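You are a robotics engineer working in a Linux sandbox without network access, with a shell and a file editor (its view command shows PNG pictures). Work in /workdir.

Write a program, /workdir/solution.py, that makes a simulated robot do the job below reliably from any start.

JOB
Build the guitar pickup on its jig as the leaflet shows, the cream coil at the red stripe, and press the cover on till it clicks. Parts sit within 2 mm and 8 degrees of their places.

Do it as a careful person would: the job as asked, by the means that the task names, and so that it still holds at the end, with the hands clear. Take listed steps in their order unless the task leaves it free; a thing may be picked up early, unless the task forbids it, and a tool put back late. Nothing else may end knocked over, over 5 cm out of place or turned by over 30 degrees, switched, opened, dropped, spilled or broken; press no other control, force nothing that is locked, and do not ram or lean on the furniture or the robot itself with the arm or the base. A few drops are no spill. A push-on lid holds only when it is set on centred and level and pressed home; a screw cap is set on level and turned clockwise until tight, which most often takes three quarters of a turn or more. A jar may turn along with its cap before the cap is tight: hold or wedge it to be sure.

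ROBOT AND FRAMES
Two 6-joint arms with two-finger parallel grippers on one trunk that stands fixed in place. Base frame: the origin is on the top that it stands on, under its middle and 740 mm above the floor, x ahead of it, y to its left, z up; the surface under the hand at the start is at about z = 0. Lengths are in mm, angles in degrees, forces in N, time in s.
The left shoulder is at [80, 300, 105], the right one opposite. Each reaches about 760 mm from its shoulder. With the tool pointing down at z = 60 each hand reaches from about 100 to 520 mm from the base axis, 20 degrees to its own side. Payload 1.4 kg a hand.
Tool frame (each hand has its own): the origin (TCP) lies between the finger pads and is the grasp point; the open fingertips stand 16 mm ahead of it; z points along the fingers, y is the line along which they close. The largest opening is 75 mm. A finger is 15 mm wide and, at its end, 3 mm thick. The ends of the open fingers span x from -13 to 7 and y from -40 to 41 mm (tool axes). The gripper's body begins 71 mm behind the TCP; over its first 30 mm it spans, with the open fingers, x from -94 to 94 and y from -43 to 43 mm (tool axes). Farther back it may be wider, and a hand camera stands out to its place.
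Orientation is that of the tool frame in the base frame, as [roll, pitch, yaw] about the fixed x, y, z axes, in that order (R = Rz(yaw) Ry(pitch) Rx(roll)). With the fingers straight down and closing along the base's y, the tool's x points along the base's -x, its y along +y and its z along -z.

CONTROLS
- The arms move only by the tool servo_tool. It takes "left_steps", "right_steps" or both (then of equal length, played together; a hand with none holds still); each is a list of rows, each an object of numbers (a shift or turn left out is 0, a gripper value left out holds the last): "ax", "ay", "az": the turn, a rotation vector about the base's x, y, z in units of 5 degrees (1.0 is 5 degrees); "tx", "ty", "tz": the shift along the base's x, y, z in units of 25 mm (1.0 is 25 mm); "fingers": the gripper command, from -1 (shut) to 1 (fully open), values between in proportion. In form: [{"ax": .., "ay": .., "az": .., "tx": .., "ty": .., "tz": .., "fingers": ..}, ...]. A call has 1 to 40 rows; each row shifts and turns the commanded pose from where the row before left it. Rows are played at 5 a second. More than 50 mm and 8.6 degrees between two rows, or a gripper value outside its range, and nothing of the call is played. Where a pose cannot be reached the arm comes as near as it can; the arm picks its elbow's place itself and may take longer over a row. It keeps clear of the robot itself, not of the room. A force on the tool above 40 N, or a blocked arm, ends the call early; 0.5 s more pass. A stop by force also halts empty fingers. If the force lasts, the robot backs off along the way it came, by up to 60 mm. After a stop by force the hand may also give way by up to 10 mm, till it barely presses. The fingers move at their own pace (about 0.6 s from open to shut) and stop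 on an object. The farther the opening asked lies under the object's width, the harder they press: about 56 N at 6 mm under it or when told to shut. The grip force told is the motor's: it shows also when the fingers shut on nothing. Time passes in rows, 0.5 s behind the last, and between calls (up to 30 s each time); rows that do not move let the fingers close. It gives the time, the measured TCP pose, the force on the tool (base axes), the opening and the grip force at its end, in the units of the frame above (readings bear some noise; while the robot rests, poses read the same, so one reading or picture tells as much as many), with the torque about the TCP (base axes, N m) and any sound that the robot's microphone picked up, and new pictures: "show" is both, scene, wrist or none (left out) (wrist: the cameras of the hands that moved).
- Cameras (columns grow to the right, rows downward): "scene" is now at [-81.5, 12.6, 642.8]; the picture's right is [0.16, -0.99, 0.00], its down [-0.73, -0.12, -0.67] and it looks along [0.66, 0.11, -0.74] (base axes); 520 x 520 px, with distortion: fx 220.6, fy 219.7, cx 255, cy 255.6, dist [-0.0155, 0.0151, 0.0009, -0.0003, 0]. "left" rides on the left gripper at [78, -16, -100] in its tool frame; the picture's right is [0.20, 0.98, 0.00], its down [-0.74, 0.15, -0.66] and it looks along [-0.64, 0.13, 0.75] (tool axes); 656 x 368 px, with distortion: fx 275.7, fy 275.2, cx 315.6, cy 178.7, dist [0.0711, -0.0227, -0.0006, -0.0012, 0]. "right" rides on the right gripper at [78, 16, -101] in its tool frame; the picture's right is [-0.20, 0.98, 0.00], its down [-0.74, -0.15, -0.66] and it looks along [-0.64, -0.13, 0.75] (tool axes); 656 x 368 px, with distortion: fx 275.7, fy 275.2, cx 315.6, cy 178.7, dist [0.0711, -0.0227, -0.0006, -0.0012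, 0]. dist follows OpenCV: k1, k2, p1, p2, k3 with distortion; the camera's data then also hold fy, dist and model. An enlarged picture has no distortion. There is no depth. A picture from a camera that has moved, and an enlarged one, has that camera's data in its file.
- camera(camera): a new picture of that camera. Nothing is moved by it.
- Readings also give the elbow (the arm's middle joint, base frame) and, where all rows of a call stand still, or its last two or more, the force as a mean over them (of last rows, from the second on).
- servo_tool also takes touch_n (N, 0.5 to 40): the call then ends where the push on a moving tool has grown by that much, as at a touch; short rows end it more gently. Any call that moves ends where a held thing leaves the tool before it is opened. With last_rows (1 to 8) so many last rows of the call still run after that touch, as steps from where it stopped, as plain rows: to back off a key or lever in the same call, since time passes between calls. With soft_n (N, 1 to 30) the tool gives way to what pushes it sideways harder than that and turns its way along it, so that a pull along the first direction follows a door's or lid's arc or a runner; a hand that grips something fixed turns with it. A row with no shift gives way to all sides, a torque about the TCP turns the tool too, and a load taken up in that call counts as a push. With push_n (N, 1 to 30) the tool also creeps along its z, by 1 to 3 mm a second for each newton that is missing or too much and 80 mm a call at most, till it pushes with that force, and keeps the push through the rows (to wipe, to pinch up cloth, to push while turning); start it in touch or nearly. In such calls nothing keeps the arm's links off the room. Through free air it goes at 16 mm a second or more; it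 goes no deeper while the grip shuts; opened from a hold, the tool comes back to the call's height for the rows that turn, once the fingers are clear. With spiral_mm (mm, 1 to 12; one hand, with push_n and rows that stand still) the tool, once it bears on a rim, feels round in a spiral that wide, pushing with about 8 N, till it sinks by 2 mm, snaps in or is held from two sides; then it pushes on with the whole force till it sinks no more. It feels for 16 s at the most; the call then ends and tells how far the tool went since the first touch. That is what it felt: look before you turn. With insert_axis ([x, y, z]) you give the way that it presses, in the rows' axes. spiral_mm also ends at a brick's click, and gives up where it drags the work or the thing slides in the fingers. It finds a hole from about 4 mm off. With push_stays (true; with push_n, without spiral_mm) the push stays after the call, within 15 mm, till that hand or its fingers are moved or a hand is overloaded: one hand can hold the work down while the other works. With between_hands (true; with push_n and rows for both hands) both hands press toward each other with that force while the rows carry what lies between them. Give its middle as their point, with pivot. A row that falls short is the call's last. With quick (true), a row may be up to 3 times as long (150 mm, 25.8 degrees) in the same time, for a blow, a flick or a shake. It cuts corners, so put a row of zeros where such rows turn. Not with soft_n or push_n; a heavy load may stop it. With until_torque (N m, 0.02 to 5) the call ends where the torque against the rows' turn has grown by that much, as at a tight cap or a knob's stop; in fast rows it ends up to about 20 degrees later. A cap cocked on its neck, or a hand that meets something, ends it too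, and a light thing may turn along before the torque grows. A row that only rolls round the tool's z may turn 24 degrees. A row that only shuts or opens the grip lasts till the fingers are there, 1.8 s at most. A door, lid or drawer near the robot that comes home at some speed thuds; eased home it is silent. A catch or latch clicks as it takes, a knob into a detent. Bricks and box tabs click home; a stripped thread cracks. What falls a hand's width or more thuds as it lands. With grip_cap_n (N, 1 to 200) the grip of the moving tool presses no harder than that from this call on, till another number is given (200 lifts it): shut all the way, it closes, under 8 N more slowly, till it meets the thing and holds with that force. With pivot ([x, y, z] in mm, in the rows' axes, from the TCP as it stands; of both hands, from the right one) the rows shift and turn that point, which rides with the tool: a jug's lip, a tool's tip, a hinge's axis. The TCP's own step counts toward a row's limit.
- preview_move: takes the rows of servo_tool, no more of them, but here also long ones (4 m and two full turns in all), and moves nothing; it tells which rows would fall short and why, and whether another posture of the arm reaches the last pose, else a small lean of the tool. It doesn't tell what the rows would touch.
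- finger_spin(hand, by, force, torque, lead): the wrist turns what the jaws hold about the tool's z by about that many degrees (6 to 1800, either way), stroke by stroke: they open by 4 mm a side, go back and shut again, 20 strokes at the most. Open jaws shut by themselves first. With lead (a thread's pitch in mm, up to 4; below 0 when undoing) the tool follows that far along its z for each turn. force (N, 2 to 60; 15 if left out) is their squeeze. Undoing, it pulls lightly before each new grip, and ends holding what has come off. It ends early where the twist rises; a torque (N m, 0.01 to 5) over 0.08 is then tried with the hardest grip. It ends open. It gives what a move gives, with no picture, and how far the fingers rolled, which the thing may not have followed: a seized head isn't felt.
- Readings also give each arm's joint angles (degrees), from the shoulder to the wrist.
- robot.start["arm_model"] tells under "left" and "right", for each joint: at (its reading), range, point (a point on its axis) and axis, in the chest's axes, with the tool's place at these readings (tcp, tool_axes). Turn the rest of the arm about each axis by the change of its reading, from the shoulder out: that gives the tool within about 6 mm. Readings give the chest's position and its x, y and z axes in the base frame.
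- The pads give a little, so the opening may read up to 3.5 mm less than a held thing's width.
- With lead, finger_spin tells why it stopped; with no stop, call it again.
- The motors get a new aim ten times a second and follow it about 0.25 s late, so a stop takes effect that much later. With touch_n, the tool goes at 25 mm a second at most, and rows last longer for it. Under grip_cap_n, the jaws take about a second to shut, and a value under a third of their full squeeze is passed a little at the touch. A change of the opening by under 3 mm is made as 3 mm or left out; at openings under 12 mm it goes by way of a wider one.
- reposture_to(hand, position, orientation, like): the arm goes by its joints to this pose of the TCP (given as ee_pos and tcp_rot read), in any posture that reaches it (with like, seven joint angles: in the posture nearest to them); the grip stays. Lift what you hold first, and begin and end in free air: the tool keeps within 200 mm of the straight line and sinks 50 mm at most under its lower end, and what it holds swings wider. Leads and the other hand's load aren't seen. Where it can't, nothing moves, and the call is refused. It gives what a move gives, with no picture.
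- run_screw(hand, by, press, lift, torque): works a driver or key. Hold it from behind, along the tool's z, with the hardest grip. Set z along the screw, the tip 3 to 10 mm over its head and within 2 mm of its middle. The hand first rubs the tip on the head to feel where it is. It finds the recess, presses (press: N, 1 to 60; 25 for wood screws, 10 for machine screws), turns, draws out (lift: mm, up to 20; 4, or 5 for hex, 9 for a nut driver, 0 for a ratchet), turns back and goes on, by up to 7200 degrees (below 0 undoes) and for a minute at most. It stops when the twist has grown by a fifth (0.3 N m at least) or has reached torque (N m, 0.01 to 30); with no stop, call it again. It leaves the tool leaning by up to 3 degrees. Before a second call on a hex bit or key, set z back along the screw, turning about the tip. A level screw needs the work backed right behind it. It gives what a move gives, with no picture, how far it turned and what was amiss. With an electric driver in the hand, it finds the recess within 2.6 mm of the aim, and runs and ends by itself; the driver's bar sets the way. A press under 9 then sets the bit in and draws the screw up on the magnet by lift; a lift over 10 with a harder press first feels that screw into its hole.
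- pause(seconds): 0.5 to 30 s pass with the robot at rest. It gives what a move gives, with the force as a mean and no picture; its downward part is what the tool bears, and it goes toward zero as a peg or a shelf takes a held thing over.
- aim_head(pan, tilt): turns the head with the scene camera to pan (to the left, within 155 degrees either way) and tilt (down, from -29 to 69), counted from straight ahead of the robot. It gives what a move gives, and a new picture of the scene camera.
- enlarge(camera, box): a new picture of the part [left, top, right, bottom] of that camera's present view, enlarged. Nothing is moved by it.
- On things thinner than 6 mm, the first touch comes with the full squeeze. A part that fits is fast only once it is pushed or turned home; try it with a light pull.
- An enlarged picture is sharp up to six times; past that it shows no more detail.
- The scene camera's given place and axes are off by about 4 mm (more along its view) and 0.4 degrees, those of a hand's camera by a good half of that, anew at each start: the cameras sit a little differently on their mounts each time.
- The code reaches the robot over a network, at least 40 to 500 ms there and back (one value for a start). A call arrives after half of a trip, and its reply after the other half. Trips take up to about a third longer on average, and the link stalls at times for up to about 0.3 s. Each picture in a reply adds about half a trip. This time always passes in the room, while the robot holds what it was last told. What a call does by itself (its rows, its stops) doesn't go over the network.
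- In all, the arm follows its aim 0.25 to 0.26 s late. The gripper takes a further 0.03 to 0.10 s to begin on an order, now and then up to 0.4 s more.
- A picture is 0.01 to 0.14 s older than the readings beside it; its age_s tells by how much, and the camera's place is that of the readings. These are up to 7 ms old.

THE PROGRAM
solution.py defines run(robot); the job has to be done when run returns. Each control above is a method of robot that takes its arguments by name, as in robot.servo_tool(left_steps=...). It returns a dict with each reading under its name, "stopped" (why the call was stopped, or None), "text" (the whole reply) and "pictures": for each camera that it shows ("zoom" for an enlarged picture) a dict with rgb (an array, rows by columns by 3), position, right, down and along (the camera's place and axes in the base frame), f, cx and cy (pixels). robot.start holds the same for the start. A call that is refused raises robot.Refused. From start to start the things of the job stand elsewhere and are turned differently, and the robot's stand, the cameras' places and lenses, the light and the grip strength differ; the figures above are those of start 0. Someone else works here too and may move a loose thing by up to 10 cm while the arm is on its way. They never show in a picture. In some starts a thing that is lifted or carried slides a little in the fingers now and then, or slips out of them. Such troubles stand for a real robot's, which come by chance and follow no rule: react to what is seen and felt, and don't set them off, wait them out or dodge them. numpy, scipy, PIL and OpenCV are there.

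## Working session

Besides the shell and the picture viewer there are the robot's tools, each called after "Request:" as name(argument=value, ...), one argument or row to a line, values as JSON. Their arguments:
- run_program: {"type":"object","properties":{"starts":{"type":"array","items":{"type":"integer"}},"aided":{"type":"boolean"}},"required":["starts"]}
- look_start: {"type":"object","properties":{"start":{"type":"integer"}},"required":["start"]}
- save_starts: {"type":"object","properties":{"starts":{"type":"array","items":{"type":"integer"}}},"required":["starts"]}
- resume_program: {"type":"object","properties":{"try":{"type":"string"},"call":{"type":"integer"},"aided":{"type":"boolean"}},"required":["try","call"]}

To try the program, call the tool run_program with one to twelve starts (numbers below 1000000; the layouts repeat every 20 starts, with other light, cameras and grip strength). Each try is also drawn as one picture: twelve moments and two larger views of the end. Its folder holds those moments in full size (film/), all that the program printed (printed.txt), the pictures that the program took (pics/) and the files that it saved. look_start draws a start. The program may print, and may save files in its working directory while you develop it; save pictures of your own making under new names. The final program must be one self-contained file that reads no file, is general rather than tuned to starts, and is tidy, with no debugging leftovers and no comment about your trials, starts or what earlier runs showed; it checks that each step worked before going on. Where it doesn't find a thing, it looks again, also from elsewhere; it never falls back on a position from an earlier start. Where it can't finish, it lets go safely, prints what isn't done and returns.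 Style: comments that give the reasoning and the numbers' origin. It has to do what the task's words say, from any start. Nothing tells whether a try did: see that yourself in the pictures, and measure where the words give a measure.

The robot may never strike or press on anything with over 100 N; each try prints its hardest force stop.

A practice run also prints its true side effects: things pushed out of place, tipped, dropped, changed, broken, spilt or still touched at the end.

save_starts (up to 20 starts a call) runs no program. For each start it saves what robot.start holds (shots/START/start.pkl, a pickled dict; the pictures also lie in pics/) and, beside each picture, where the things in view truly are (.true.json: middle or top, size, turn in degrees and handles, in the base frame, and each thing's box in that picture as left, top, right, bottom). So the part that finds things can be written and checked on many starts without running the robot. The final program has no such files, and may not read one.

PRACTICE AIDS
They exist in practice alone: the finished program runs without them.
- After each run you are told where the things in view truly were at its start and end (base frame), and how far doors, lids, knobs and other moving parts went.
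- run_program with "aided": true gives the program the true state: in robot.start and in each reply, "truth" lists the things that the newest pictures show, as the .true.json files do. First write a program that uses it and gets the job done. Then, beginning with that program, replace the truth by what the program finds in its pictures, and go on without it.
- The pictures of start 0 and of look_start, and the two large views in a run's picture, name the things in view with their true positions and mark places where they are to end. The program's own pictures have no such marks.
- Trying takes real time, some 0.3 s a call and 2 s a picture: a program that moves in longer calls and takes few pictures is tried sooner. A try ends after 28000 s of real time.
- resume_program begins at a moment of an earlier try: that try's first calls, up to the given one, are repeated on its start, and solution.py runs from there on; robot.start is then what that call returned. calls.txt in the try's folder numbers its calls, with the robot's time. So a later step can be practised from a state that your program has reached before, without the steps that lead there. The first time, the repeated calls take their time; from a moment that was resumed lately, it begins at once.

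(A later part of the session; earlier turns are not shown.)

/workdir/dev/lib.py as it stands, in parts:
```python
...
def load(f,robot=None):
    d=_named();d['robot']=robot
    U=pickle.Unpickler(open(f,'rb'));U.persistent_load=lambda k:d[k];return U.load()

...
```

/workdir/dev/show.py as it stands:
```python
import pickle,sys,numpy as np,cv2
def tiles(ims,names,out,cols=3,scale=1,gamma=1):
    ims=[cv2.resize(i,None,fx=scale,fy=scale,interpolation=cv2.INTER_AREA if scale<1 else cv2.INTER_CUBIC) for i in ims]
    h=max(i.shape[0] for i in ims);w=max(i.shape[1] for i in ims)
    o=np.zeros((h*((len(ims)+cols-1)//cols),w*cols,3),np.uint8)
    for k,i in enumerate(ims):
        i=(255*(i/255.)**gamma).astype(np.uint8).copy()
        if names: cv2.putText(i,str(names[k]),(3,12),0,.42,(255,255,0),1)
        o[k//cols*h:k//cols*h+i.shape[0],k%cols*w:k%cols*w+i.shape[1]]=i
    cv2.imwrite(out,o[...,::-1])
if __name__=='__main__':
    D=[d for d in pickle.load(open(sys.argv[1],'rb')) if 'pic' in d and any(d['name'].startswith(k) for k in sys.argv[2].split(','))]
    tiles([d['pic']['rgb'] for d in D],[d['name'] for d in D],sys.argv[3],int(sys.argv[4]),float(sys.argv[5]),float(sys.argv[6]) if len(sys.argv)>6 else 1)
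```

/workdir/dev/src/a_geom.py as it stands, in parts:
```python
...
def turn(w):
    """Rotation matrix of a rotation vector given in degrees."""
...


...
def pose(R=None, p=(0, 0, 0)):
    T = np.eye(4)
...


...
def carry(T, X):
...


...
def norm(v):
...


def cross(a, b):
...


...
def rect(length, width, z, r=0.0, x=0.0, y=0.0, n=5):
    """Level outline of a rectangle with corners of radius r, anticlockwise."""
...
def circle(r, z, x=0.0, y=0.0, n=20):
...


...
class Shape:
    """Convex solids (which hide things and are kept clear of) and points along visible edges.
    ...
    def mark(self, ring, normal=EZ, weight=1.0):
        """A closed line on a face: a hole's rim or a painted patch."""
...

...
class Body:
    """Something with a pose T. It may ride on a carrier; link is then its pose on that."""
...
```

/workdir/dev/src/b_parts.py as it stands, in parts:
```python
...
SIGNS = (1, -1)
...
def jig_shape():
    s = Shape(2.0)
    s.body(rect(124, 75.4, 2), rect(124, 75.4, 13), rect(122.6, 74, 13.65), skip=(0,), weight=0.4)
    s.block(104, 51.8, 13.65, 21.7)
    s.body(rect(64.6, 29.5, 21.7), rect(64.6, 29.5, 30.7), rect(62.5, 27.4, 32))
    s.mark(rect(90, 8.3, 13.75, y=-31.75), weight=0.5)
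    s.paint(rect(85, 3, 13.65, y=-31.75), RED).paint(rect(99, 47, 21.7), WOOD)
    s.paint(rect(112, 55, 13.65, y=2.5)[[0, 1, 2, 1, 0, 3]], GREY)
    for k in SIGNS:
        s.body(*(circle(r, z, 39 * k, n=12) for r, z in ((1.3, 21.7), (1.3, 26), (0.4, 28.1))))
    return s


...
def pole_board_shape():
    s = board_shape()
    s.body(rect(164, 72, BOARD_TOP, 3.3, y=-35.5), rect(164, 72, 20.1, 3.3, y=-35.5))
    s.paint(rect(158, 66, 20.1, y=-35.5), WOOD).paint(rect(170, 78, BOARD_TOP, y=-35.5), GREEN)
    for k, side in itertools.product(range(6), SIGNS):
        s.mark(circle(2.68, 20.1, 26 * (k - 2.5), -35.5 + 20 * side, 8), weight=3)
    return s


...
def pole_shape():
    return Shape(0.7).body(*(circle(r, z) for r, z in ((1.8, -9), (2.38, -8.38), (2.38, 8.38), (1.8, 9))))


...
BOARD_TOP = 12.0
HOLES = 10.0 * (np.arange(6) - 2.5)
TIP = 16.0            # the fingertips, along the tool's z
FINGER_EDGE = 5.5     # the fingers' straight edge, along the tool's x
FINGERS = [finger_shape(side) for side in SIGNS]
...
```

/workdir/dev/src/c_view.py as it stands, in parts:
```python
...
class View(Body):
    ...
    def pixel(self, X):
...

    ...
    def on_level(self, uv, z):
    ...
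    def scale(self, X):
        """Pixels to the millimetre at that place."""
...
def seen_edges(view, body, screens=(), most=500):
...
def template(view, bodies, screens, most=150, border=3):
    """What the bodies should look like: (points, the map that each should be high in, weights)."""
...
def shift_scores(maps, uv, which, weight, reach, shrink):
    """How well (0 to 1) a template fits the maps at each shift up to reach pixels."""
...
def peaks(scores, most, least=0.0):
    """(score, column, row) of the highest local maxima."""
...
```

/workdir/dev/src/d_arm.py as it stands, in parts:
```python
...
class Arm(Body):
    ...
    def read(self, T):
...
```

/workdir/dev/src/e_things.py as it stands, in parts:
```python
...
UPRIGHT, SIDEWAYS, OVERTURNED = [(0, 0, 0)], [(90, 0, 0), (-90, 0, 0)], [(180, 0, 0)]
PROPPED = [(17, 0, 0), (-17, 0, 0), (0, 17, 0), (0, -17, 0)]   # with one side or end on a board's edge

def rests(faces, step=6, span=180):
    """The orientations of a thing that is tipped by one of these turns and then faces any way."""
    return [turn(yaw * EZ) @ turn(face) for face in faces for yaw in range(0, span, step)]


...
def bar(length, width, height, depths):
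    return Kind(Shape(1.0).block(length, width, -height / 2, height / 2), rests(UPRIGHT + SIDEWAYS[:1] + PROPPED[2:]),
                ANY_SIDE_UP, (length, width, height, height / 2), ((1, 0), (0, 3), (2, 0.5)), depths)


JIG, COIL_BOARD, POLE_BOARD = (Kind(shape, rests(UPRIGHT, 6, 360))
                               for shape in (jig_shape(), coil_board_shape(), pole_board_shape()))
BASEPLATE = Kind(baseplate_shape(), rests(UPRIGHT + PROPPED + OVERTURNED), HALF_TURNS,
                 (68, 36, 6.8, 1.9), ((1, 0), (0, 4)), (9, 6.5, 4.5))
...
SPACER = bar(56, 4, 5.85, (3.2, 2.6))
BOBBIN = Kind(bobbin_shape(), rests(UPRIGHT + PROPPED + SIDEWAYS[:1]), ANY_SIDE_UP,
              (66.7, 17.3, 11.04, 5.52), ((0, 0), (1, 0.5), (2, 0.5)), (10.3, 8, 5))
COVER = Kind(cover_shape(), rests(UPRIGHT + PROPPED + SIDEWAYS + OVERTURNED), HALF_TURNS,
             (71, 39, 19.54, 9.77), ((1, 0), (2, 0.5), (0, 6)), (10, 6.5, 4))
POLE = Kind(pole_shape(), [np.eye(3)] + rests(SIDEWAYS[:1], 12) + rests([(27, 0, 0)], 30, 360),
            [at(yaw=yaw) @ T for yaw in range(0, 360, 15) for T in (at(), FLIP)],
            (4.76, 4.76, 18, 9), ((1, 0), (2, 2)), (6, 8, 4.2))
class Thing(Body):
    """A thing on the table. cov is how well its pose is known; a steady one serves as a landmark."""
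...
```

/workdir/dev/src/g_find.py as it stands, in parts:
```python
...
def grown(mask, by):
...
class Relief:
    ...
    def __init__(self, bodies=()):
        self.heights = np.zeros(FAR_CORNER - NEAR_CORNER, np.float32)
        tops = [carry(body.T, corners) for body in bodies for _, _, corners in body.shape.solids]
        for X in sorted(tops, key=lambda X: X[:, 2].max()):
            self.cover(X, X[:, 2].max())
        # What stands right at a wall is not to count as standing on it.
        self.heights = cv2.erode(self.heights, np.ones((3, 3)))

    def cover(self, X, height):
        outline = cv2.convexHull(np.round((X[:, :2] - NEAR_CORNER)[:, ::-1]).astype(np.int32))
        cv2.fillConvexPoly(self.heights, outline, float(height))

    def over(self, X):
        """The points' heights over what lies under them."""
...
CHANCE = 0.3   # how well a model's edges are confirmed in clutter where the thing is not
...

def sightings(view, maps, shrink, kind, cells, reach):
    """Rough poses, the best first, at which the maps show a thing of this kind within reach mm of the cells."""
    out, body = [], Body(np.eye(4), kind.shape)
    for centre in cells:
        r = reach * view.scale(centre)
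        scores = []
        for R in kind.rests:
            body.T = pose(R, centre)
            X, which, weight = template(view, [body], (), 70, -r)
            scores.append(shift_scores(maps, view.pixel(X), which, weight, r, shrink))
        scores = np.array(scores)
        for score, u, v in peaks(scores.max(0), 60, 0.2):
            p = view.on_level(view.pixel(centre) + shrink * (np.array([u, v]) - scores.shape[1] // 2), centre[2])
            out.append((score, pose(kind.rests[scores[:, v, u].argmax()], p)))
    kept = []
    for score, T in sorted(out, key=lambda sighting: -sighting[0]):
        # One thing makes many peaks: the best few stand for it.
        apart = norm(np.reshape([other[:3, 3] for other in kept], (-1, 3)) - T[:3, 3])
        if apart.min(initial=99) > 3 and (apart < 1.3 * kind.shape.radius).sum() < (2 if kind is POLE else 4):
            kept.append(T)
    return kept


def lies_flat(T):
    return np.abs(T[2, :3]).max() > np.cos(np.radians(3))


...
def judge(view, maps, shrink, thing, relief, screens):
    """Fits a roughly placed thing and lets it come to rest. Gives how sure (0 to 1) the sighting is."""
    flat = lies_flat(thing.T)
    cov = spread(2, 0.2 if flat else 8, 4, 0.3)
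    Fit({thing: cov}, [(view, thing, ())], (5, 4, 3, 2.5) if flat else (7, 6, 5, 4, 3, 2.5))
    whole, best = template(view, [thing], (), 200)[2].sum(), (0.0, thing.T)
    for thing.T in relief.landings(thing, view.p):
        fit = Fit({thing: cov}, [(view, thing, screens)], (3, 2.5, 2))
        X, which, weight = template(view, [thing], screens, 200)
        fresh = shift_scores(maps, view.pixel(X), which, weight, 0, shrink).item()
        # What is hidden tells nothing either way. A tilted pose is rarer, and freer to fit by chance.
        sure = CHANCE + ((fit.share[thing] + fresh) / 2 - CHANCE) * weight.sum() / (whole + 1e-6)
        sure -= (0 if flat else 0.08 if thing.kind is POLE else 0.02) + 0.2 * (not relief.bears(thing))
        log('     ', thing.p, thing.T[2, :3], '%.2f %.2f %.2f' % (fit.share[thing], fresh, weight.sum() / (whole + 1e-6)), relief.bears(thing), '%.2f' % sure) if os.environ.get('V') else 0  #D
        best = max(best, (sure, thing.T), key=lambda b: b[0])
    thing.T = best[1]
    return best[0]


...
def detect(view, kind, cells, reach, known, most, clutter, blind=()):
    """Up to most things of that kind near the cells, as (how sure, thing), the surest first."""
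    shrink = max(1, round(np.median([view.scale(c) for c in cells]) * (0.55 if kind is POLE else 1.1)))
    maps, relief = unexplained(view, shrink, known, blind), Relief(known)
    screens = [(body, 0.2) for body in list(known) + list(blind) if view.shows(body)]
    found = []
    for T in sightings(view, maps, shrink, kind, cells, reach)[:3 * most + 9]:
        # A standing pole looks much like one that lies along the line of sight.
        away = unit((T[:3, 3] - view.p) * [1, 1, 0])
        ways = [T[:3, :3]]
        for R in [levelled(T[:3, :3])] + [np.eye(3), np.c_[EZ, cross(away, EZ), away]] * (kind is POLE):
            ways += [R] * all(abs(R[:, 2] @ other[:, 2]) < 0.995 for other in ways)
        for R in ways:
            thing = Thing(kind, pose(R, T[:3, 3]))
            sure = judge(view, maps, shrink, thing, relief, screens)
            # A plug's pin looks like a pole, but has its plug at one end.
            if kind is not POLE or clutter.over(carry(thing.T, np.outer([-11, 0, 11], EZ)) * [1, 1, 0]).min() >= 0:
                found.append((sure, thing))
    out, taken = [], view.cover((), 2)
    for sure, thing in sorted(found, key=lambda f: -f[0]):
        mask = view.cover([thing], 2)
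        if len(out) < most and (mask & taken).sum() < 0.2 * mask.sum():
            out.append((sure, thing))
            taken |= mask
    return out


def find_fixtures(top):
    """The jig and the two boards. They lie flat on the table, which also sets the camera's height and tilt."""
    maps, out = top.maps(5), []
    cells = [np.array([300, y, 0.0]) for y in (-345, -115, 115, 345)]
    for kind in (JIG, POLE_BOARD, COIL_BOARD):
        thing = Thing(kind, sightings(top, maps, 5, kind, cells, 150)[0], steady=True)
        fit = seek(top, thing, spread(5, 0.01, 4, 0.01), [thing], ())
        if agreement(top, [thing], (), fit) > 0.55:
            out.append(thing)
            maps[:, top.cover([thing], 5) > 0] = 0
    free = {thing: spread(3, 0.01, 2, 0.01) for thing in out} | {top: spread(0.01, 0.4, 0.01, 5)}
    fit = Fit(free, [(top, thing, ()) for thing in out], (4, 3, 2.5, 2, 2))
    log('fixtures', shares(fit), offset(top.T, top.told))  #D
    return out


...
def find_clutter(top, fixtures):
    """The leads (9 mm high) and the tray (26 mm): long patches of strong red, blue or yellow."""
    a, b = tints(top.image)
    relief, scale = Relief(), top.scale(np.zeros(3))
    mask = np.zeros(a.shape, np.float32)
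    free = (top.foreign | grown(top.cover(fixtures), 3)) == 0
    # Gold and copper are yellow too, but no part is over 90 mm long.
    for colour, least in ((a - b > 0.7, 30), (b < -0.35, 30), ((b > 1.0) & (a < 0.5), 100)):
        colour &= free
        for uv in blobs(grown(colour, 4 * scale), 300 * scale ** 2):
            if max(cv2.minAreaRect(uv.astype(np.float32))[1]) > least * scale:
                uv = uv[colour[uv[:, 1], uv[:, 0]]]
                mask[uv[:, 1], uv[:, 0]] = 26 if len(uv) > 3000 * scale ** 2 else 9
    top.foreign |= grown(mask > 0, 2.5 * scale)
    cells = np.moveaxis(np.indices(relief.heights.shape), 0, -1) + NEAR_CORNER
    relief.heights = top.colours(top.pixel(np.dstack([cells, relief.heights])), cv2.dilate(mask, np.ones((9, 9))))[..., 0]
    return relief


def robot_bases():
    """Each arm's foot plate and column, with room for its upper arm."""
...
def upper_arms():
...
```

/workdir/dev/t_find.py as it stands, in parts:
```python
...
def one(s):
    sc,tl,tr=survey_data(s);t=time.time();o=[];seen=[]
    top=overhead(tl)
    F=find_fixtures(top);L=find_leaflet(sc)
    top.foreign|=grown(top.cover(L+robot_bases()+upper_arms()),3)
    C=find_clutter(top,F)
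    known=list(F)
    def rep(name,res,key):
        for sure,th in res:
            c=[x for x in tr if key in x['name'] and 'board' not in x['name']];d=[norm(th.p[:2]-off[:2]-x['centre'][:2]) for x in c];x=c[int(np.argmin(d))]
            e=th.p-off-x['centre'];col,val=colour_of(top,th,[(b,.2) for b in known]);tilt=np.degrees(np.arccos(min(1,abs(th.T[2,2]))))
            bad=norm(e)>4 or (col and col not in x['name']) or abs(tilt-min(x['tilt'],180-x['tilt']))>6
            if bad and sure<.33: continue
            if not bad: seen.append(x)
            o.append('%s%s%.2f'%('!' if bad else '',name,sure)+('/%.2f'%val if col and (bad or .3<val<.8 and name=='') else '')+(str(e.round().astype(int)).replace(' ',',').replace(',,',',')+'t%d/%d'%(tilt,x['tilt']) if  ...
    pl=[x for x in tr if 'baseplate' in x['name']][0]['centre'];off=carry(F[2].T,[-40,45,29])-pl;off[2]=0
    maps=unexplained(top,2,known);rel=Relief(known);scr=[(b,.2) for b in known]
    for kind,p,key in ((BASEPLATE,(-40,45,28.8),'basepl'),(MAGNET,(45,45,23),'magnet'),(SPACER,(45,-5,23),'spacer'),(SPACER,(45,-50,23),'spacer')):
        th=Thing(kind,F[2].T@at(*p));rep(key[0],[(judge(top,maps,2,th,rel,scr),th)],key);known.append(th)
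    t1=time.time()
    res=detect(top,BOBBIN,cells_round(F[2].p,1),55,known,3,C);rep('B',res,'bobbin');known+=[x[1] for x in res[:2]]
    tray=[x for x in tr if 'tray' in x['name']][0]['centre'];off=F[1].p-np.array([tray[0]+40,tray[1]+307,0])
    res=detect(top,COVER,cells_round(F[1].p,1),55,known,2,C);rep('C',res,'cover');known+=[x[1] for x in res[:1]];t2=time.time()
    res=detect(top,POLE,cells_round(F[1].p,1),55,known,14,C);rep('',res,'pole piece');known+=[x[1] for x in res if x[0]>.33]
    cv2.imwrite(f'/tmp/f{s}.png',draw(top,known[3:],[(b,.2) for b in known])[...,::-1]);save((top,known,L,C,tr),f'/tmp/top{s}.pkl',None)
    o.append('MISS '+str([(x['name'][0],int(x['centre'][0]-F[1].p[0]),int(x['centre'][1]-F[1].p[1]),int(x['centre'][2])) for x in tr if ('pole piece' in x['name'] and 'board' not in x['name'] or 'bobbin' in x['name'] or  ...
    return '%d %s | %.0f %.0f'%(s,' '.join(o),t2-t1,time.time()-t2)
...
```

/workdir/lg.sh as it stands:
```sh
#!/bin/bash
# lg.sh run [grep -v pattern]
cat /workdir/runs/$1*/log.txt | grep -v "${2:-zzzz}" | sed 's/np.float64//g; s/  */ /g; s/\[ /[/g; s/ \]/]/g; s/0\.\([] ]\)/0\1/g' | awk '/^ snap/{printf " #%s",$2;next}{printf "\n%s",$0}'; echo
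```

```bash
cd /workdir; python3 - <<'E'
p='dev/src/g_find.py';s=open(p).read()
a=s.index('def sightings');b=s.index('def lies_flat')
s=s[:a]+'''def sightings(view, maps, shrink, shape, turns, cells, reach):
    """Rough poses with one of these turns, the best first, at which the maps show the shape within reach
    mm of the cells."""
    out, body = [], Body(np.eye(4), shape)
    for centre in cells:
        r = reach * view.scale(centre)
        scores = []
        for R in turns:
            body.T = pose(R, centre)
            X, which, weight = template(view, [body], (), 70, -r)
            scores.append(shift_scores(maps, view.pixel(X), which, weight, r, shrink))
        scores = np.array(scores)
        for score, u, v in peaks(scores.max(0), 60, 0.2):
            p = view.on_level(view.pixel(centre) + shrink * (np.array([u, v]) - scores.shape[1] // 2), centre[2])
            out.append((score, pose(turns[scores[:, v, u].argmax()], p)))
    kept = []
    for score, T in sorted(out, key=lambda sighting: -sighting[0]):
        # One thing makes many peaks: the best three stand for it.
        apart = norm(np.reshape([other[:3, 3] for other in kept], (-1, 3)) - T[:3, 3])
        if apart.min(initial=99) > 2.5 and (apart < 1.3 * shape.radius).sum() < 3:
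            kept.append(T)
    return kept


'''+s[b:]
a=s.index('    for T in sightings(view, maps, shrink, kind, cells, reach)[:3');b=s.index('    out, taken = []')
s=s[:a]+'''    for turns in kind.rests:
        for T in sightings(view, maps, shrink, kind.shape, turns, cells, reach)[:3 * most + 3]:
            thing = Thing(kind, T)
            sure = judge(view, maps, shrink, thing, relief, screens)
            # A plug's pin looks like a pole, but has its plug at one end.
            if kind is not POLE or clutter.over(carry(thing.T, np.outer(np.linspace(-16, 16, 9), EZ)) * [1, 1, 0]).min() >= 0:
                found.append((sure, thing))
'''+s[b:]
s=s.replace("sightings(top, maps, 5, kind, cells, 150)","sightings(top, maps, 5, kind.shape, kind.rests[0], cells, 150)")
open(p,'w').write(s)
p='dev/src/e_things.py';s=open(p).read()
s=s.replace('''def rests(faces, step=6, span=180):
    """The orientations of a thing that is tipped by one of these turns and then faces any way."""
    return [turn(yaw * EZ) @ turn(face) for face in faces for yaw in range(0, span, step)]
''','''def rests(*groups, step=6, span=180):
    """For each group, the orientations of a thing that is tipped by one of its turns and then faces any way."""
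    return [[turn(yaw * EZ) @ turn(face) for face in faces for yaw in range(0, span, step)] for faces in groups]
''').replace("rests(UPRIGHT + SIDEWAYS[:1] + PROPPED[2:])","rests(UPRIGHT, SIDEWAYS[:1], PROPPED[2:])").replace("rests(UPRIGHT, 6, 360)","rests(UPRIGHT, span=360)")
s=s.replace("rests(UPRIGHT + PROPPED + OVERTURNED)","rests(UPRIGHT, PROPPED, OVERTURNED)").replace("rests(UPRIGHT + PROPPED + SIDEWAYS[:1])","rests(UPRIGHT, PROPPED, SIDEWAYS[:1])").replace("rests(UPRIGHT + PROPPED + SIDEWAYS + OVERTURNED)","rests(UPRIGHT, PROPPED, SIDEWAYS + OVERTURNED)")
s=s.replace("[np.eye(3)] + rests(SIDEWAYS[:1], 12) + rests([(27, 0, 0)], 30, 360)","[[np.eye(3)]] + rests(SIDEWAYS[:1], step=12) + rests([(27, 0, 0)], step=30, span=360)")
open(p,'w').write(s)
E
OMP_NUM_THREADS=1 python3 dev/t_find.py | sed 's/^\([0-9]*\) b[^B]*/\1 /'
```

```text
0 B0.75 B0.58 !B0.51/0.72[-71,-33,29]t24/0 C0.84 0.83 0.83 0.81 0.80 0.78 0.75 0.73 0.65 0.62 0.60 !0.58/0.06[163,16,-19]t89/0 !0.53/0.06[39,35,13]t0/0 !0.53/0.08[158,51,-19]t89/0 0.52 MISS [('s',-97,-74,9)] | 6 3
1 B0.75 B0.69 !B0.49/1.03[108,72,16]t25/0 !C0.43[-5,2,4]t15/15 0.83 0.83 0.81 0.70 0.70 0.68 0.68 0.66 0.66 0.61 !0.61/0.15[-4,3,10]t23/0 0.58 !0.45/0.07[,48,-23,24]t89/0 !0.45/0.42[,5,66,5]t89/0 MISS [('s',53,-98,9),('o',93,7,20)] | 5 3
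2 B0.77 B0.77 !B0.39/0.99[,49,-26,17]t23/0 C0.76 0.85 0.84 0.82 0.82 0.77 0.76 0.73 0.71 0.62 0.60 0.53 0.52 !0.51/0.22[,99,,2,-19]t89/0 !0.51/0.05[10,65,1]t0/0 MISS [] | 8 3
3 B0.82 B0.81 !B0.52/0.92[-110,,18,,15]t89/180 C0.75 0.85 0.84 0.80 0.75 0.68 0.67 0.65 0.65 !0.64/0.55[-1,0,0]t89/90 0.63 0.62 0.59 !0.43/0.39[-7,68,-7]t89/0 !0.42/0.35[11,3,5]t89/0 MISS [('g',-78,-106,2)] | 5 3
4 B0.85 B0.76 !B0.40/0.97[,60,-34,16]t34/0 C0.79 0.85 0.83 0.81 0.78 0.77 !0.72/1.14[,0,-67,,0]t0/0 0.71 0.70 0.69 0.67 0.63 0.56 !0.54/0.07[,85,-32,-19]t89/0 !0.48/0.39[,-1,-55,-7]t89/0 MISS [] | 5 3
5 B0.75 B0.57 !B0.49/1.11[-71,-11,29]t15/0 C0.73 0.80 0.76 0.73 0.73 0.70 0.66 0.65 0.62 0.61 0.54 !0.52/0.15[117,29,-19]t89/0 !0.50/0.14[,79,-66,-19]t89/0 !0.47/0.15[,78,-83,-19]t89/0 !0.47/0.14[118,47,-19]t89/0 MISS [('s',-84,-69,9)] | 8 6
6 B0.82 B0.80 !B0.53/1.05[33,-2,16]t23/0 C0.77 0.84 0.74 0.73 0.70 0.67 0.65 0.64 0.61 0.60 0.59 0.59 0.55 !0.44/0.33[,0,-12,-7]t89/0 !0.38/0.47[-1,-6,0]t0/0 MISS [] | 5 3
7 B0.74 B0.59 !B0.50/0.73[,95,-12,15]t21/0 C0.64 !C0.35[-32,93,,9]t89/0 0.82 0.82 0.80 0.77 0.76 0.69 0.64 0.64 0.63 0.61 0.61 0.56 !0.45/0.43[-37,19,,5]t89/0 !0.43/0.43[,4,-13,,5]t89/0 MISS [] | 7 2
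8 B0.72 B0.55 !B0.46/0.61[,24,-67,16]t19/0 C0.74 !C0.36[-15,,8,,0]t0/0 0.83 0.82 0.76 0.69 0.69 0.66 0.62 0.62 0.61 0.58 0.54 !0.53/0.08[15,51,1]t0/0 !0.48/0.08[,77,-25,-7]t89/0 !0.46/0.38[-14,,2,,0]t0/0 MISS [('s',68,72,21)] | 5 3
9 B0.80 B0.78 !B0.50/0.54[-75,92,21]t22/17 C0.83 !C0.41[113,-23,-2]t89/0 0.83 !0.83/1.22[20,24,0]t0/0 0.81 0.74 0.74 0.71 0.67 0.66 0.66 0.62 0.55 !0.55/0.12[-6,4,11]t0/0 !0.47/0.08[,67,-11,-7]t89/0 !0.46/0.07[-23,44,14]t0/0 MISS [('s',-34,-96,9)] | 5 3
10 B0.79 B0.77 !B0.50/0.94[-81,54,26]t21/90 C0.74 0.84 0.82 0.79 0.76 0.69 0.69 0.66 !0.64/0.15[-8,8,11]t0/0 0.60 0.58 0.57 !0.53/0.10[133,44,-19]t89/0 !0.49/0.08[123,-8,-19]t89/0 0.45 MISS [('s',83,-103,9)] | 5 3
11 B0.77 B0.76 !B0.48/0.91[,41,-193,,5]t89/19 C0.65 !C0.37[,1,67,0]t0/0 0.83 0.75 0.72 0.67 0.61 0.61 0.60 0.58 !0.56/1.27[-10,,5,12]t89/90 0.56 0.54 !0.49/0.12[,5,-3,0]t32/0 !0.48/0.42[,0,12,-7]t89/0 !0.46/0.43[14,61,5]t89/0 MISS [('g',97,-36,2),('s',-95,28,9)] | 6 3
12 B0.79 B0.76 C0.85 0.83 0.83 0.74 0.72 0.66 0.63 0.61 0.61 0.59 0.57 0.55 !0.51/0.09[-3,34,14]t0/0 !0.51/0.08[-31,34,13]t0/0 !0.50/0.07[-43,34,13]t0/0 MISS [('s',-92,-82,9)] | 5 3
13 B0.81 B0.79 !B0.48/0.68[,29,-81,19]t19/18 C0.73 0.84 0.80 0.76 0.76 0.68 0.64 0.62 0.62/0.58 0.57 0.55 0.55 0.53 !0.45/0.03[37,37,21]t0/90 !0.45/0.39[,8,-14,,5]t89/0 MISS [] | 9 4
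14 B0.79 B0.78 !B0.46/0.87[,166,-188,,-9]t89/0 C0.78 0.84 0.82 0.82 0.79 0.72 0.71 0.69 0.68 0.66 0.58 0.54 !0.47/0.13[-4,4,7]t0/90 !0.46/0.40[-52,17,,5]t89/0 !0.45/0.41[,6,28,5]t89/0 MISS [('s',98,-60,2)] | 5 3
15 B0.82 B0.77 !B0.42/0.86[58,55,3]t89/0 C0.77 0.82 0.81 0.79 0.71 0.68 !0.67/1.44[,10,-34,,0]t0/0 0.67 0.65 0.63 0.63 0.59 !0.49/0.43[,0,11,-7]t89/0 !0.49/0.44[,0,12,-7]t89/0 !0.48/0.44[,0,-11,-7]t89/0 MISS [('s',70,-34,21)] | 5 2
16 B0.84 B0.73 !B0.49/1.04[,74,-11,18]t18/0 C0.64 0.83 0.81 0.80 0.79 0.77 0.68 0.65 0.65 0.63 0.62 0.54 !0.53/0.16[-4,3,8]t0/0 !0.52/0.10[123,-51,-19]t89/0 !0.41/0.43[-28,-15,,5]t89/0 MISS [('s',-13,64,21)] | 11 6
17 B0.79 B0.75 !B0.50/0.90[,-17,-137,,3]t89/0 C0.70 !C0.38[-26,92,,9]t89/0 0.79 0.79 0.76 0.76 0.66 0.64 0.62 0.58 0.57 0.54 0.48 !0.44/0.45[-94,48,-7]t89/0 !0.39/0.06[-36,-58,-1]t35/0 !0.37/0.11[-36,-22,,0]t32/0 MISS [('g',-99,-96,2)] | 12 6
18 B0.80 B0.73 !B0.37/0.62[101,-88,19]t16/17 C0.87 0.83 0.81 0.78 0.73 0.69 0.68 !0.66/0.47[0,0,0]t89/90 0.66 0.60 !0.58/0.12[,6,-3,-7]t89/0 0.55 0.55 !0.53/0.09[,90,-45,-19]t89/0 !0.46/0.10[,87,-83,-19]t89/0 MISS [('s',86,-106,9),('g',-43,104,2)] | 5 2
19 B0.81 B0.79 !B0.43/0.59[,-75,-109,,12]t89/90 C0.83 0.80 0.80 0.78 0.76 0.75 0.67 0.67 0.66 0.62 0.59 0.59 0.55 !0.53/0.08[,19,-140,-19]t89/0 !0.52/-0.62[,35,-143,-19]t89/0 MISS [] | 5 2
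```

```bash
cd /workdir; cat > dev/t_crop.py <<'E'
import sys; sys.path.insert(0,'/workdir/dev')
from lib import *
ims=[];names=[]
for s in map(int,sys.argv[2:]):
    top,known,L,C,tr=load(f'/tmp/top{s}.pkl')
    B=known[1];K=[k for k in known if k.kind is not POLE];P=[k for k in known if k.kind is POLE]
    tray=[x for x in tr if 'tray' in x['name']][0]['centre'];off=B.p-np.array([tray[0]+40,tray[1]+307,0])
    T=[(np.array(x['centre'])+off,x) for x in tr if 'pole piece' in x['name'] and 'board' not in x['name']]
    def crop(p,name,bodies):
        u,v=top.pixel(p).astype(int);up=3
        im=cv2.resize(top.rgb[max(0,v-30):v+30,max(0,u-30):u+30],None,fx=up,fy=up,interpolation=cv2.INTER_CUBIC)
        for b in bodies:
            for a,c in seen_edges(top,b,most=25)[1]:
                cv2.circle(im,(int((a-max(0,u-30)+.5)*up),int((c-max(0,v-30)+.5)*up)),1,(255,0,255),-1)
        ims.append(cv2.resize(im,(180,180)));names.append(name)
    if 'm' in sys.argv[1]:
      for p,x in T:
        if not any(norm(k.p-p)<4 for k in P): crop(p,'%d miss %s t%d'%(s,x['name'][0],x['tilt']),[])
    if 'f' in sys.argv[1]:
      for k in P[:13]:
        if not any(norm(k.p-p)<4 for p,x in T): crop(k.p,'%d false z%d'%(s,k.p[2]),[k])
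tiles(ims,names,'/tmp/a.png',7,1)
E
rm -f /tmp/a.png; OMP_NUM_THREADS=1 python3 dev/t_crop.py mf 0 1 5 8 9 10 11 12 14 15 16 17 18 19
```

```text
(no output)
```

View /tmp/a.png

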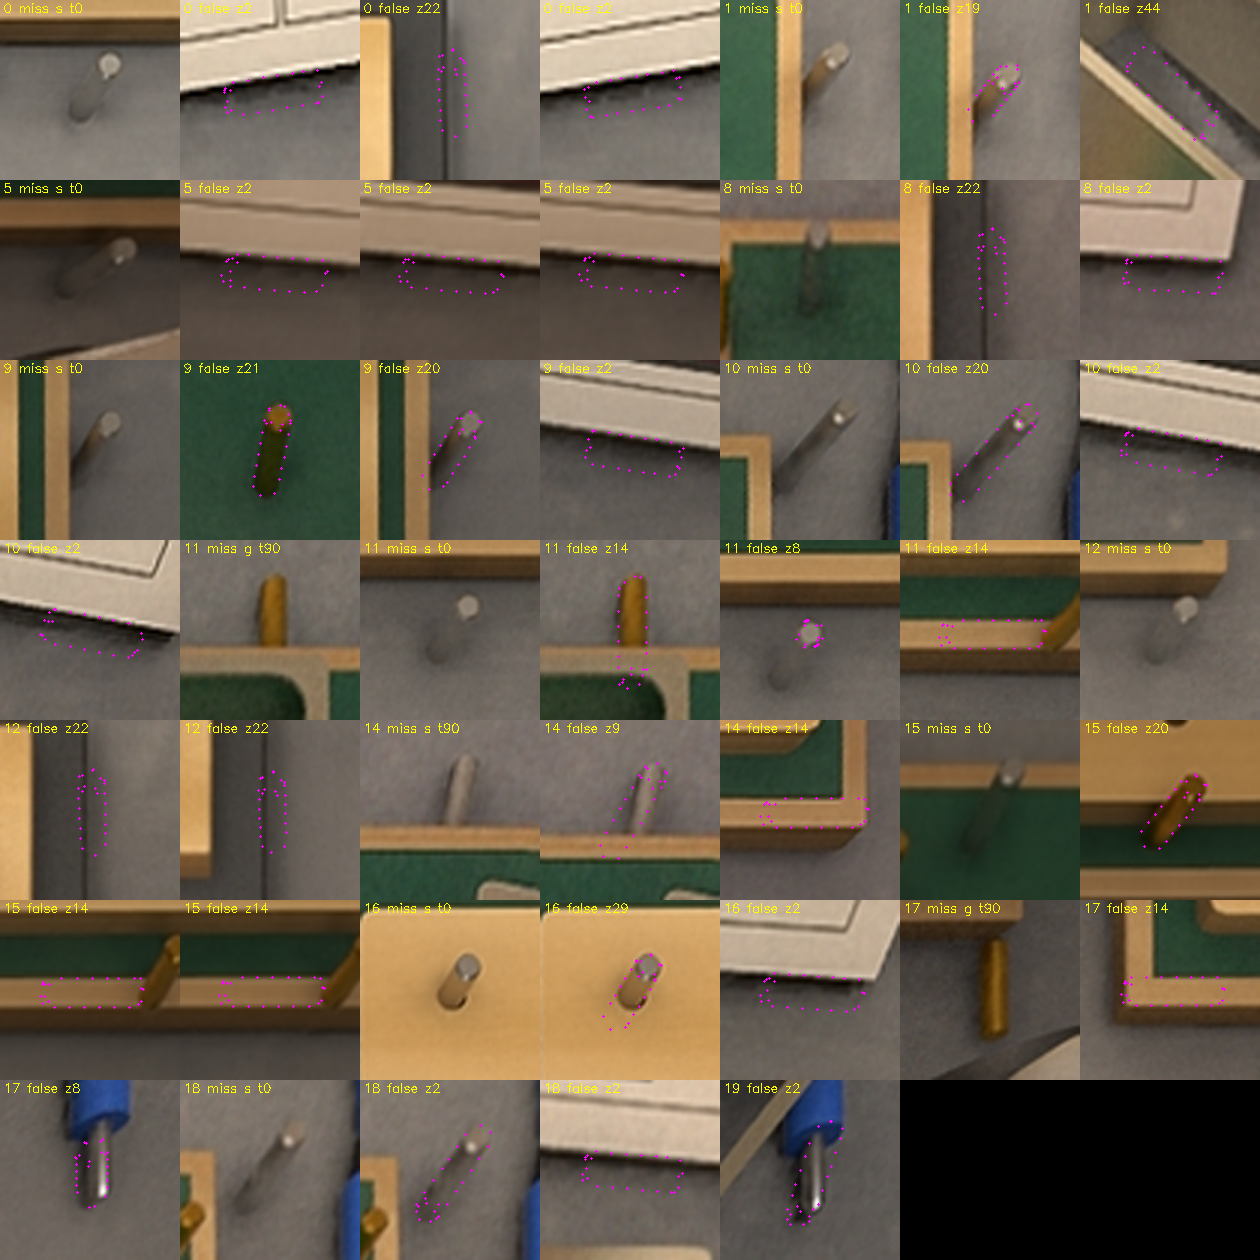

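```bash
cd /workdir; python3 - <<'E'
p='dev/src/g_find.py';s=open(p).read()
s=s.replace('''        fresh = shift_scores(maps, view.pixel(X), which, weight, 0, shrink).item()
        # What is hidden tells nothing either way. A tilted pose is rarer, and freer to fit by chance.
        sure = CHANCE + ((fit.share[thing] + fresh) / 2 - CHANCE) * weight.sum() / (whole + 1e-6)
''','''        # Any straight edge confirms one side of a thing, so the weaker side counts twice.
        left = (X - thing.p) @ cross(thing.T[:3, thing.kind.half.argmax()], thing.p - view.p) > 0
        sides = [shift_scores(maps, view.pixel(X[side]), which[side], weight[side], 0, shrink).item() for side in (left, ~left)]
        fresh = (sum(sides) + min(sides)) / 3
        # What is hidden tells little either way. A tilted pose is rarer, and freer to fit by chance.
        sure = CHANCE + ((fit.share[thing] + 2 * fresh) / 3 - CHANCE) * (weight.sum() / (whole + 1e-6)) ** 0.5
''')
s=s.replace('''        self.heights = cv2.erode(self.heights, np.ones((3, 3)))
''','''        self.heights = cv2.erode(self.heights, np.ones((3, 3)))
        for board in (body for body in bodies if body.shape is POLE_BOARD.shape):
            for x, y in RACK_HOLES:
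                self.cover(carry(board.T, circle(3.6, 0, x, y)), BOARD_TOP)
''')
s=s.replace("top.foreign |= grown(mask > 0, 2.5 * scale)","top.foreign |= grown(mask > 0, 2.5 * scale)")
open(p,'w').write(s)
p='dev/src/b_parts.py';s=open(p).read()
s=s.replace('''    for k, side in itertools.product(range(6), SIGNS):
        s.mark(circle(2.68, 20.1, 26 * (k - 2.5), -35.5 + 20 * side, 8), weight=3)
''','''    for x, y in RACK_HOLES:
        s.mark(circle(2.68, 20.1, x, y, 8), weight=3)
''').replace('''HOLES = 10.0 * (np.arange(6) - 2.5)
''','''HOLES = 10.0 * (np.arange(6) - 2.5)
RACK_HOLES = list(itertools.product(2.6 * HOLES, (-55.5, -15.5)))
''').replace('''    return Shape(0.7).body(*(circle(r, z) for r, z in ((1.8, -9), (2.38, -8.38), (2.38, 8.38), (1.8, 9))))
''','''    s = Shape(0.7).body(*(circle(r, z) for r, z in ((1.8, -9), (2.38, -8.38), (2.38, 8.38), (1.8, 9))))
    s.edges[np.abs(s.edges[:, 2]) < 8.3, 12] = 0.55   # its side mirrors what is round it, so its ends show best
    return s
''')
s=s.replace("s.body(rect(124, 75.4, 2), rect(124, 75.4, 13)","s.body(rect(124, 75.4, 0), rect(124, 75.4, 13)")
open(p,'w').write(s)
p='dev/t_find.py';s=open(p).read()
s=s.replace("top.cover(L+robot_bases()+upper_arms()),3)","top.cover(L+robot_bases()+upper_arms()),3)")
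open(p,'w').write(s)
E
OMP_NUM_THREADS=1 python3 dev/t_find.py | sed 's/^\([0-9]*\) b[^B]*/\1 /; s/ 0\.[678][0-9]//g'
```

```text
0 B0.75 B0.59 !B0.36/0.69[-70,-32,28]t23/0 C0.88 !0.71/1.32[,6,-2,-7]t89/0 0.58 0.57 0.56 0.45 !0.43/0.06[162,22,-19]t89/0 !0.39/0.06[39,35,13]t0/0 MISS [('g',91,-86,9)] | 6 6
1 B0.73 B0.66 !C0.44[-5,2,4]t15/15 0.59 0.56 !0.54/0.16[-4,3,10]t23/0 0.50 !0.43/0.24[,45,-70,-7]t89/0 !0.36/0.36[14,7,-7]t89/0 MISS [('s',53,-98,9),('o',93,7,20)] | 5 3
2 B0.77 B0.75 C0.74 0.59 0.56 0.52 0.48 !0.44/0.22[,99,,2,-19]t89/0 !0.38/0.26[,5,9,-7]t89/0 MISS [] | 16 8
3 B0.81 B0.81 !B0.47/0.91[-98,18,15]t89/180 C0.78 !0.68/1.37[,5,-2,-7]t89/0 0.59 0.58 0.57 0.56/0.67 0.56 !0.46/0.02[,2,-13,-7]t89/0 !0.34/0.25[20,-6,-7]t89/0 MISS [('g',93,37,9)] | 6 3
4 B0.83 B0.72 C0.81 !0.66/1.14[,0,-67,,0]t0/0 0.55 0.49 !0.38/0.39[,0,-11,-7]t89/0 !0.37/0.10[,84,-45,-19]t89/0 MISS [] | 6 4
5 B0.79 B0.57 !B0.40/0.58[,62,-114,,3]t89/0 C0.76 0.57 0.56 !0.49/0.15[,8,-17,-19]t89/0 !0.40/0.15[117,29,-19]t89/0 !0.40/0.43[12,4,-7]t89/0 !0.38/0.15[,80,-58,-19]t89/0 MISS [('s',-84,-69,9)] | 5 3
6 B0.78 B0.78 !B0.46/0.57[,-7,-134,,3]t89/0 C0.83 0.59 0.58 0.57 0.57 0.55 0.54 !0.54/0.10[,6,-4,-7]t89/0 !0.47/0.01[,0,-13,-7]t89/0 !0.44/-0.00[18,-3,-7]t89/0 MISS [('s',92,-40,9)] | 6 4
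7 B0.72 B0.62 !B0.36/0.91[-108,-24,,15]t89/0 C0.67 0.56 !0.53/0.38[,2,-1,0]t34/0 0.53 0.52 !0.41/0.29[,8,9,-7]t89/0 !0.40/0.38[10,8,-7]t89/0 MISS [('s',88,28,9)] | 6 3
8 B0.72 B0.54 !B0.34/0.93[,23,-64,18]t20/0 C0.75 !C0.35[-15,,8,,0]t0/0 !0.63/1.38[,4,-1,-7]t89/0 0.57 0.56 0.47 0.42 !0.40/0.07[,7,-13,-7]t89/0 !0.39/0.08[23,51,1]t0/0 MISS [('g',89,0,9)] | 6 3
9 B0.77 B0.76 !B0.35/0.54[-75,92,21]t22/17 C0.80 !C0.36[113,-23,-2]t89/0 !0.81/1.22[20,24,0]t0/0 !0.68/1.34[,5,-1,-7]t89/0 0.59 0.55 0.54 !0.48/0.05[,1,-12,-7]t89/0 !0.38/0.05[,71,-23,-7]t89/0 MISS [('g',91,-70,9)] | 6 3
10 B0.77 B0.70 !B0.41/0.59[-97,-81,12]t89/90 C0.73 !0.56/0.15[-8,8,11]t0/0 0.53 0.49 0.47 !0.43/0.29[,17,-17,-7]t89/0 !0.38/0.40[,-6,-20,-7]t89/0 MISS [('s',83,-103,9)] | 6 3
11 B0.75 B0.75 !B0.44/0.91[,41,-193,,5]t89/19 C0.68 0.58 0.55 0.54 0.51 !0.38/0.31[20,-8,-7]t89/0 !0.36/0.31[20,-5,-7]t89/0 MISS [] | 6 3
12 B0.79 B0.75 C0.83 0.55 !0.54/0.18[,9,-12,-7]t89/0 0.54 0.53 !0.51/0.15[-7,4,11]t0/0 0.50 0.48 !0.39/0.09[-3,34,14]t0/0 MISS [('s',0,-98,9)] | 7 3
13 B0.78 B0.76 !B0.35/0.68[,29,-81,19]t19/18 C0.68/0.62 0.59 0.50 0.49 0.49 !0.43/0.13[,2,-11,-7]t89/0 !0.38/0.40[21,0,-7]t89/0 MISS [] | 13 3
14 B0.79 B0.77 !B0.35/0.87[,166,-188,,-9]t89/0 C0.81 !0.69/1.29[,3,-3,-7]t89/0 !0.65/1.36[,5,-4,-7]t89/0 0.56 0.49 !0.47/0.08[,10,-17,-19]t89/0 !0.42/0.13[-7,6,7]t0/90 !0.41/0.05[17,-1,-7]t89/0 MISS [('s',98,-60,2),('g',90,-97,9),('g',-28,-99,9)] | 6 3
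15 B0.81 B0.78 !B0.33/0.81[-73,20,15]t89/0 C0.81 !0.64/1.44[,10,-34,,0]t0/0 0.53 0.41 !0.38/0.45[,-2,-12,-7]t89/0 !0.37/0.43[,0,11,-7]t89/0 MISS [] | 11 5
16 B0.83 B0.71 !B0.39/0.94[,58,-141,,3]t89/0 !C0.64[-9,12,3]t19/4 0.59 0.59 0.56 0.56 0.53 !0.43/0.10[123,-51,-19]t89/0 !0.41/0.20[,85,-42,-19]t89/0 MISS [('o',77,-94,21)] | 7 4
17 B0.79 B0.78 !B0.45/0.90[,-17,-137,,3]t89/0 C0.71 !0.66/1.33[,4,-3,-7]t89/0 0.59 0.54 !0.50/0.07[,2,-14,-7]t89/0 0.44 !0.43/0.05[11,4,-7]t89/0 !0.39/0.07[,0,12,-7]t89/0 MISS [('g',83,-30,9),('g',-99,-96,2)] | 12 7
18 B0.77 B0.73 C0.85 !0.68/1.34[,4,-3,-7]t89/0 !0.58/0.46[0,0,0]t89/90 0.57 0.57 0.55 !0.52/0.12[,6,-3,-7]t89/0 !0.40/0.08[-5,9,-7]t89/0 !0.38/0.10[,91,-39,-19]t89/0 MISS [('s',86,-106,9),('g',-43,104,2),('g',-9,-99,9)] | 7 4
19 B0.78 B0.78 !B0.40/0.59[,-75,-109,,12]t89/90 C0.84 0.59 0.59 0.57 !0.52/0.07[,19,-140,-19]t89/0 0.52 !0.46/-0.62[,35,-143,-19]t89/0 MISS [] | 6 3
```

```bash
cd /workdir; grep -h -B4 'placed' runs/020_start0/log.txt runs/021_start0/log.txt | grep 'error\|placed' | sed 's/  */ /g' | paste - - | head -20; ./lg.sh 021_start0 'nudge\|bias \(l\|r\)' | sed -n 2,45p | cut -c1-190
```

```text
 error [ 0.35 -0.5 -0.32 -0.26 -0.07] h 0.3 miss 0.61	 placed [-0.21 0.31 -0.01 -0.03 -0. 0.03]
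 error [ 0.23 -0.01 0.4 0.6 0.7 ] h 0.8 miss 0.72	 placed [ 0.28 0.16 -0.01 0.04 0.02 -0.11]
 error [-0.32 0. 0.69 -0.46 0.23] h 1.1 miss 0.82	 placed [ 0.02 -0.19 0. 0.02 0.02 -0.38]
 error [ 0.31 -0.62 -0.6 -0.89 0.16] h 0.7 miss 1.07	 placed [-0.4 0.2 -0.01 0. -0.01 -0.13]
 error [ 0.87 -0.65 -0.49 -0.64 0.5 ] h 2.5 miss 1.13	 placed [ 0.25 0.08 0.08 0.02 -0.01 0. ]
 error [ 0.69 -0.34 -0.75 -0.27 0.03] h 0.4 miss 0.80	 placed [-0.6 0.04 0.04 0.04 -0.06 0.04]
 error [-0.01 -0.46 -0.54 0.44 -0. ] h 10.9 miss 0.69	 placed [ 0.12 -0.16 -0.03 0.01 0.01 -0.01]
 error [ 0.13 0.17 0.01 0.93 -0. ] h 11.9 miss 0.93	 placed [ 0.04 -0.08 -0.03 -0.01 -0.05 -0.03]
 error [ 0.06 -0.55 -1.08 -0.62 0. ] h 10.3 miss 1.25	 placed [ 0.18 0.04 0.01 -0.01 -0.01 0.08]
 error [-0.22 0.01 1.45 0.34 0. ] h 15.4 miss 1.49	 placed [-0.17 0. -0.01 0.01 0.01 0.12]
 error [ 0.01 0.1 -0.7 -0.49 -0. ] h 12.3 miss 0.86	 placed [ 0.12 -0.06 -0.01 0.01 -0. 0. ]
 error [-0.04 0.56 -0.36 -0.24 -0. ] h 13.4 miss 0.57	 placed [-0.06 0.14 -0.01 -0.01 -0.01 0. ]
 error [ 0.39 0.66 0.05 -0.55 0. ] h 15.0 miss 0.77	 placed [ 0.16 0. -0.02 -0.01 -0.02 0.04]
 error [ 0.02 -0.13 -0.7 -0.57 0. ] h 11.4 miss 0.90	 placed [-0.07 -0.16 -0.01 -0. -0. 0. ]
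 error [ 0.28 -0.25 -1.31 -0.32 -0. ] h 12.4 miss 1.35	 placed [ 0.09 -0.14 -0.01 0.01 0.02 0.04]
 error [0.11 0.57 0.31 0.3 0. ] h 15.5 miss 0.58	 placed [-0.03 -0.04 -0.01 -0.01 -0.01 -0.01]
 error [-0.29 -0.62 -1.51 -0.04 -0. ] h 11.4 miss 1.51	 placed [-0.25 0.11 -0.02 0.01 0.01 -0.01]
 error [ 0.44 0.03 -0.48 -0.24 -0. ] h 15.8 miss 0.54	 placed [ 0.11 0.03 -0.01 0.01 -0. 0.01]
== 9 silver pole call 233 t 0
grip right cost 3.9 4.76 8.76 tool [-0.29 0.96 0 0.55 0.17 -0.82]
 look 0 dbias [0.23 -0.83 -2.47 2.88 0.13 -0.8] jig 0.73/103 pole_board 0.93/273 cover 0.87/254 sd [0.16 0.09 0.1] #1
 look 280 dbias [-0.08 0.03 -0.12 0.22 -0.11 0.01] pole_board 0.75/165 pole 0.94/55 sd [0.16 0.08 0.12] #2
 found [0.72 0.24 0.01 -0.01 -0.01 0.26] 0.94 55
 error [2.43 -1.4 2.3 -2.35 -1.46] h 42.6 miss 3.20
 error [3.13 1.98 1.01 -0.17 0.32] h 7.5 miss 4.12
 error [0.45 -0.14 0.65 0.24 0.3] h 9.7 miss 0.55
 look 280 dbias [-0.08 0.06 0.15 -0.12 -0.09 0.1] pole_board 0.80/159 pole 0.98/35 sd [0.19 0.07 0.09] #3
 error [0.02 -0.49 0.37 0.3 0.53] h 8.7 miss 0.60
 look 280 dbias [-0.02 0.04 0.06 -0.14 -0.06 0.04] pole_board 0.80/155 pole 0.83/31 sd [0.2 0.08 0.09] #4
 error [-0.77 -0.88 0.4 0.32 0.58] h 0.0 miss 1.20
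 closed 3.2 56.0 4.76
 look 200 dbias [-0.02 0 -0 0.01 -0.02 0.01] pole_board 0.73/98 sd [0.23 0.1 0.1] #5
 link [0.89 -0.34 -0.59 -0.39 0.18 0.23]
 held [-0.07 0.01 -0.05 0.02 0.62 0.03] 0.63 40
 look 0 dbias [0.22 3.47 -1.44 0.83 -0.19 2.35] jig 0.80/121 pole_board 0.89/249 coil_board 0.81/305 bobbin 0.88/152 baseplate 0.73/61 bobbin 0.77/159 sd [0.19 0.14 0.11] #6
 error [1.3 -2.64 -3.46 0.25 0.01] h 39.2 miss 7.74
 error [3.13 -0.09 -0.43 -0.01 0] h 18.8 miss 8.23
 error [2.73 -1.82 -1.03 0.13 0] h 20.3 miss 8.62
 held [-0.1 -0.05 -0.11 -0.17 0.91 -0.25] 0.36 39
 look 200 dbias [-0.15 -0.03 -0 0.04 -0.14 -0.02] jig 0.68/117 bobbin 0.74/174 baseplate 0.65/53 sd [0.21 0.16 0.17] #7
 error [0.71 -1.28 -0.59 0.2 0] h 20.4 miss 3.86
 error [0.87 0.18 -0.24 0.28 0] h 20.8 miss 2.35
 held [-0.15 -0.05 -0.15 -0.18 1.44 -0.25] 0.41 39
 look 200 dbias [0.05 0.04 -0.13 0.01 -0.07 -0.03] jig 0.69/113 bobbin 0.73/167 baseplate 0.60/51 sd [0.21 0.19 0.17] #8
 error [0.4 -1.05 -0.14 0.81 -0] h 21.3 miss 2.95
 error [1.14 -0.7 0.1 0.75 -0] h 21.1 miss 3.52
 held [-0.13 -0.04 -0.14 -0.2 1.5 -0.27] 0.4 39
 look 200 dbias [-0.02 -0.03 0.02 -0 -0.04 -0.02] jig 0.69/115 bobbin 0.74/166 baseplate 0.60/52 sd [0.21 0.21 0.16] #9
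 error [0.23 -1.02 0.15 0.8 -0] h 21.5 miss 2.75
 error [1.34 -0.55 0.22 0.72 -0] h 21.2 miss 3.80
 held [-0.16 -0.03 -0.16 -0.14 1.58 -0.2] 0.43 39
 look 200 dbias [-0.04 0.05 -0.11 0.08 -0.01 -0.01] jig 0.70/116 bobbin 0.73/164 baseplate 0.58/51 sd [0.21 0.23 0.16] #10
 error [0.28 -1.01 0.21 0.86 -0] h 21.7 miss 2.75
 error [0.92 -0.89 0.59 1.02 -0] h 22.7 miss 3.36
 held [-0.13 -0.05 -0.14 -0.21 1.33 -0.29] 0.41 39
 look 200 dbias [-0.03 0.04 -0.13 0.09 0.01 0.02] jig 0.70/113 bobbin 0.76/161 baseplate 0.69/51 sd [0.22 0.24 0.16] #11
 error [-0.15 -1.01 0.63 0.8 -0] h 23.4 miss 2.69
 error [0.78 0.74 1.25 0.62 -0] h 23.3 miss 2.83
 held [-0.12 -0.07 -0.14 -0.23 1.16 -0.33] 0.42 40
 look 200 dbias [-0.01 0.01 0.03 0.03 -0.01 -0.02] jig 0.71/112 bobbin 0.76/161 baseplate 0.66/49 sd [0.21 0.25 0.16] #12
 error [0.14 0.74 1.34 0.48 -0] h 23.8 miss 1.98
 error [0.43 -0.06 0.92 0.48 -0] h 23.2 miss 1.13
```

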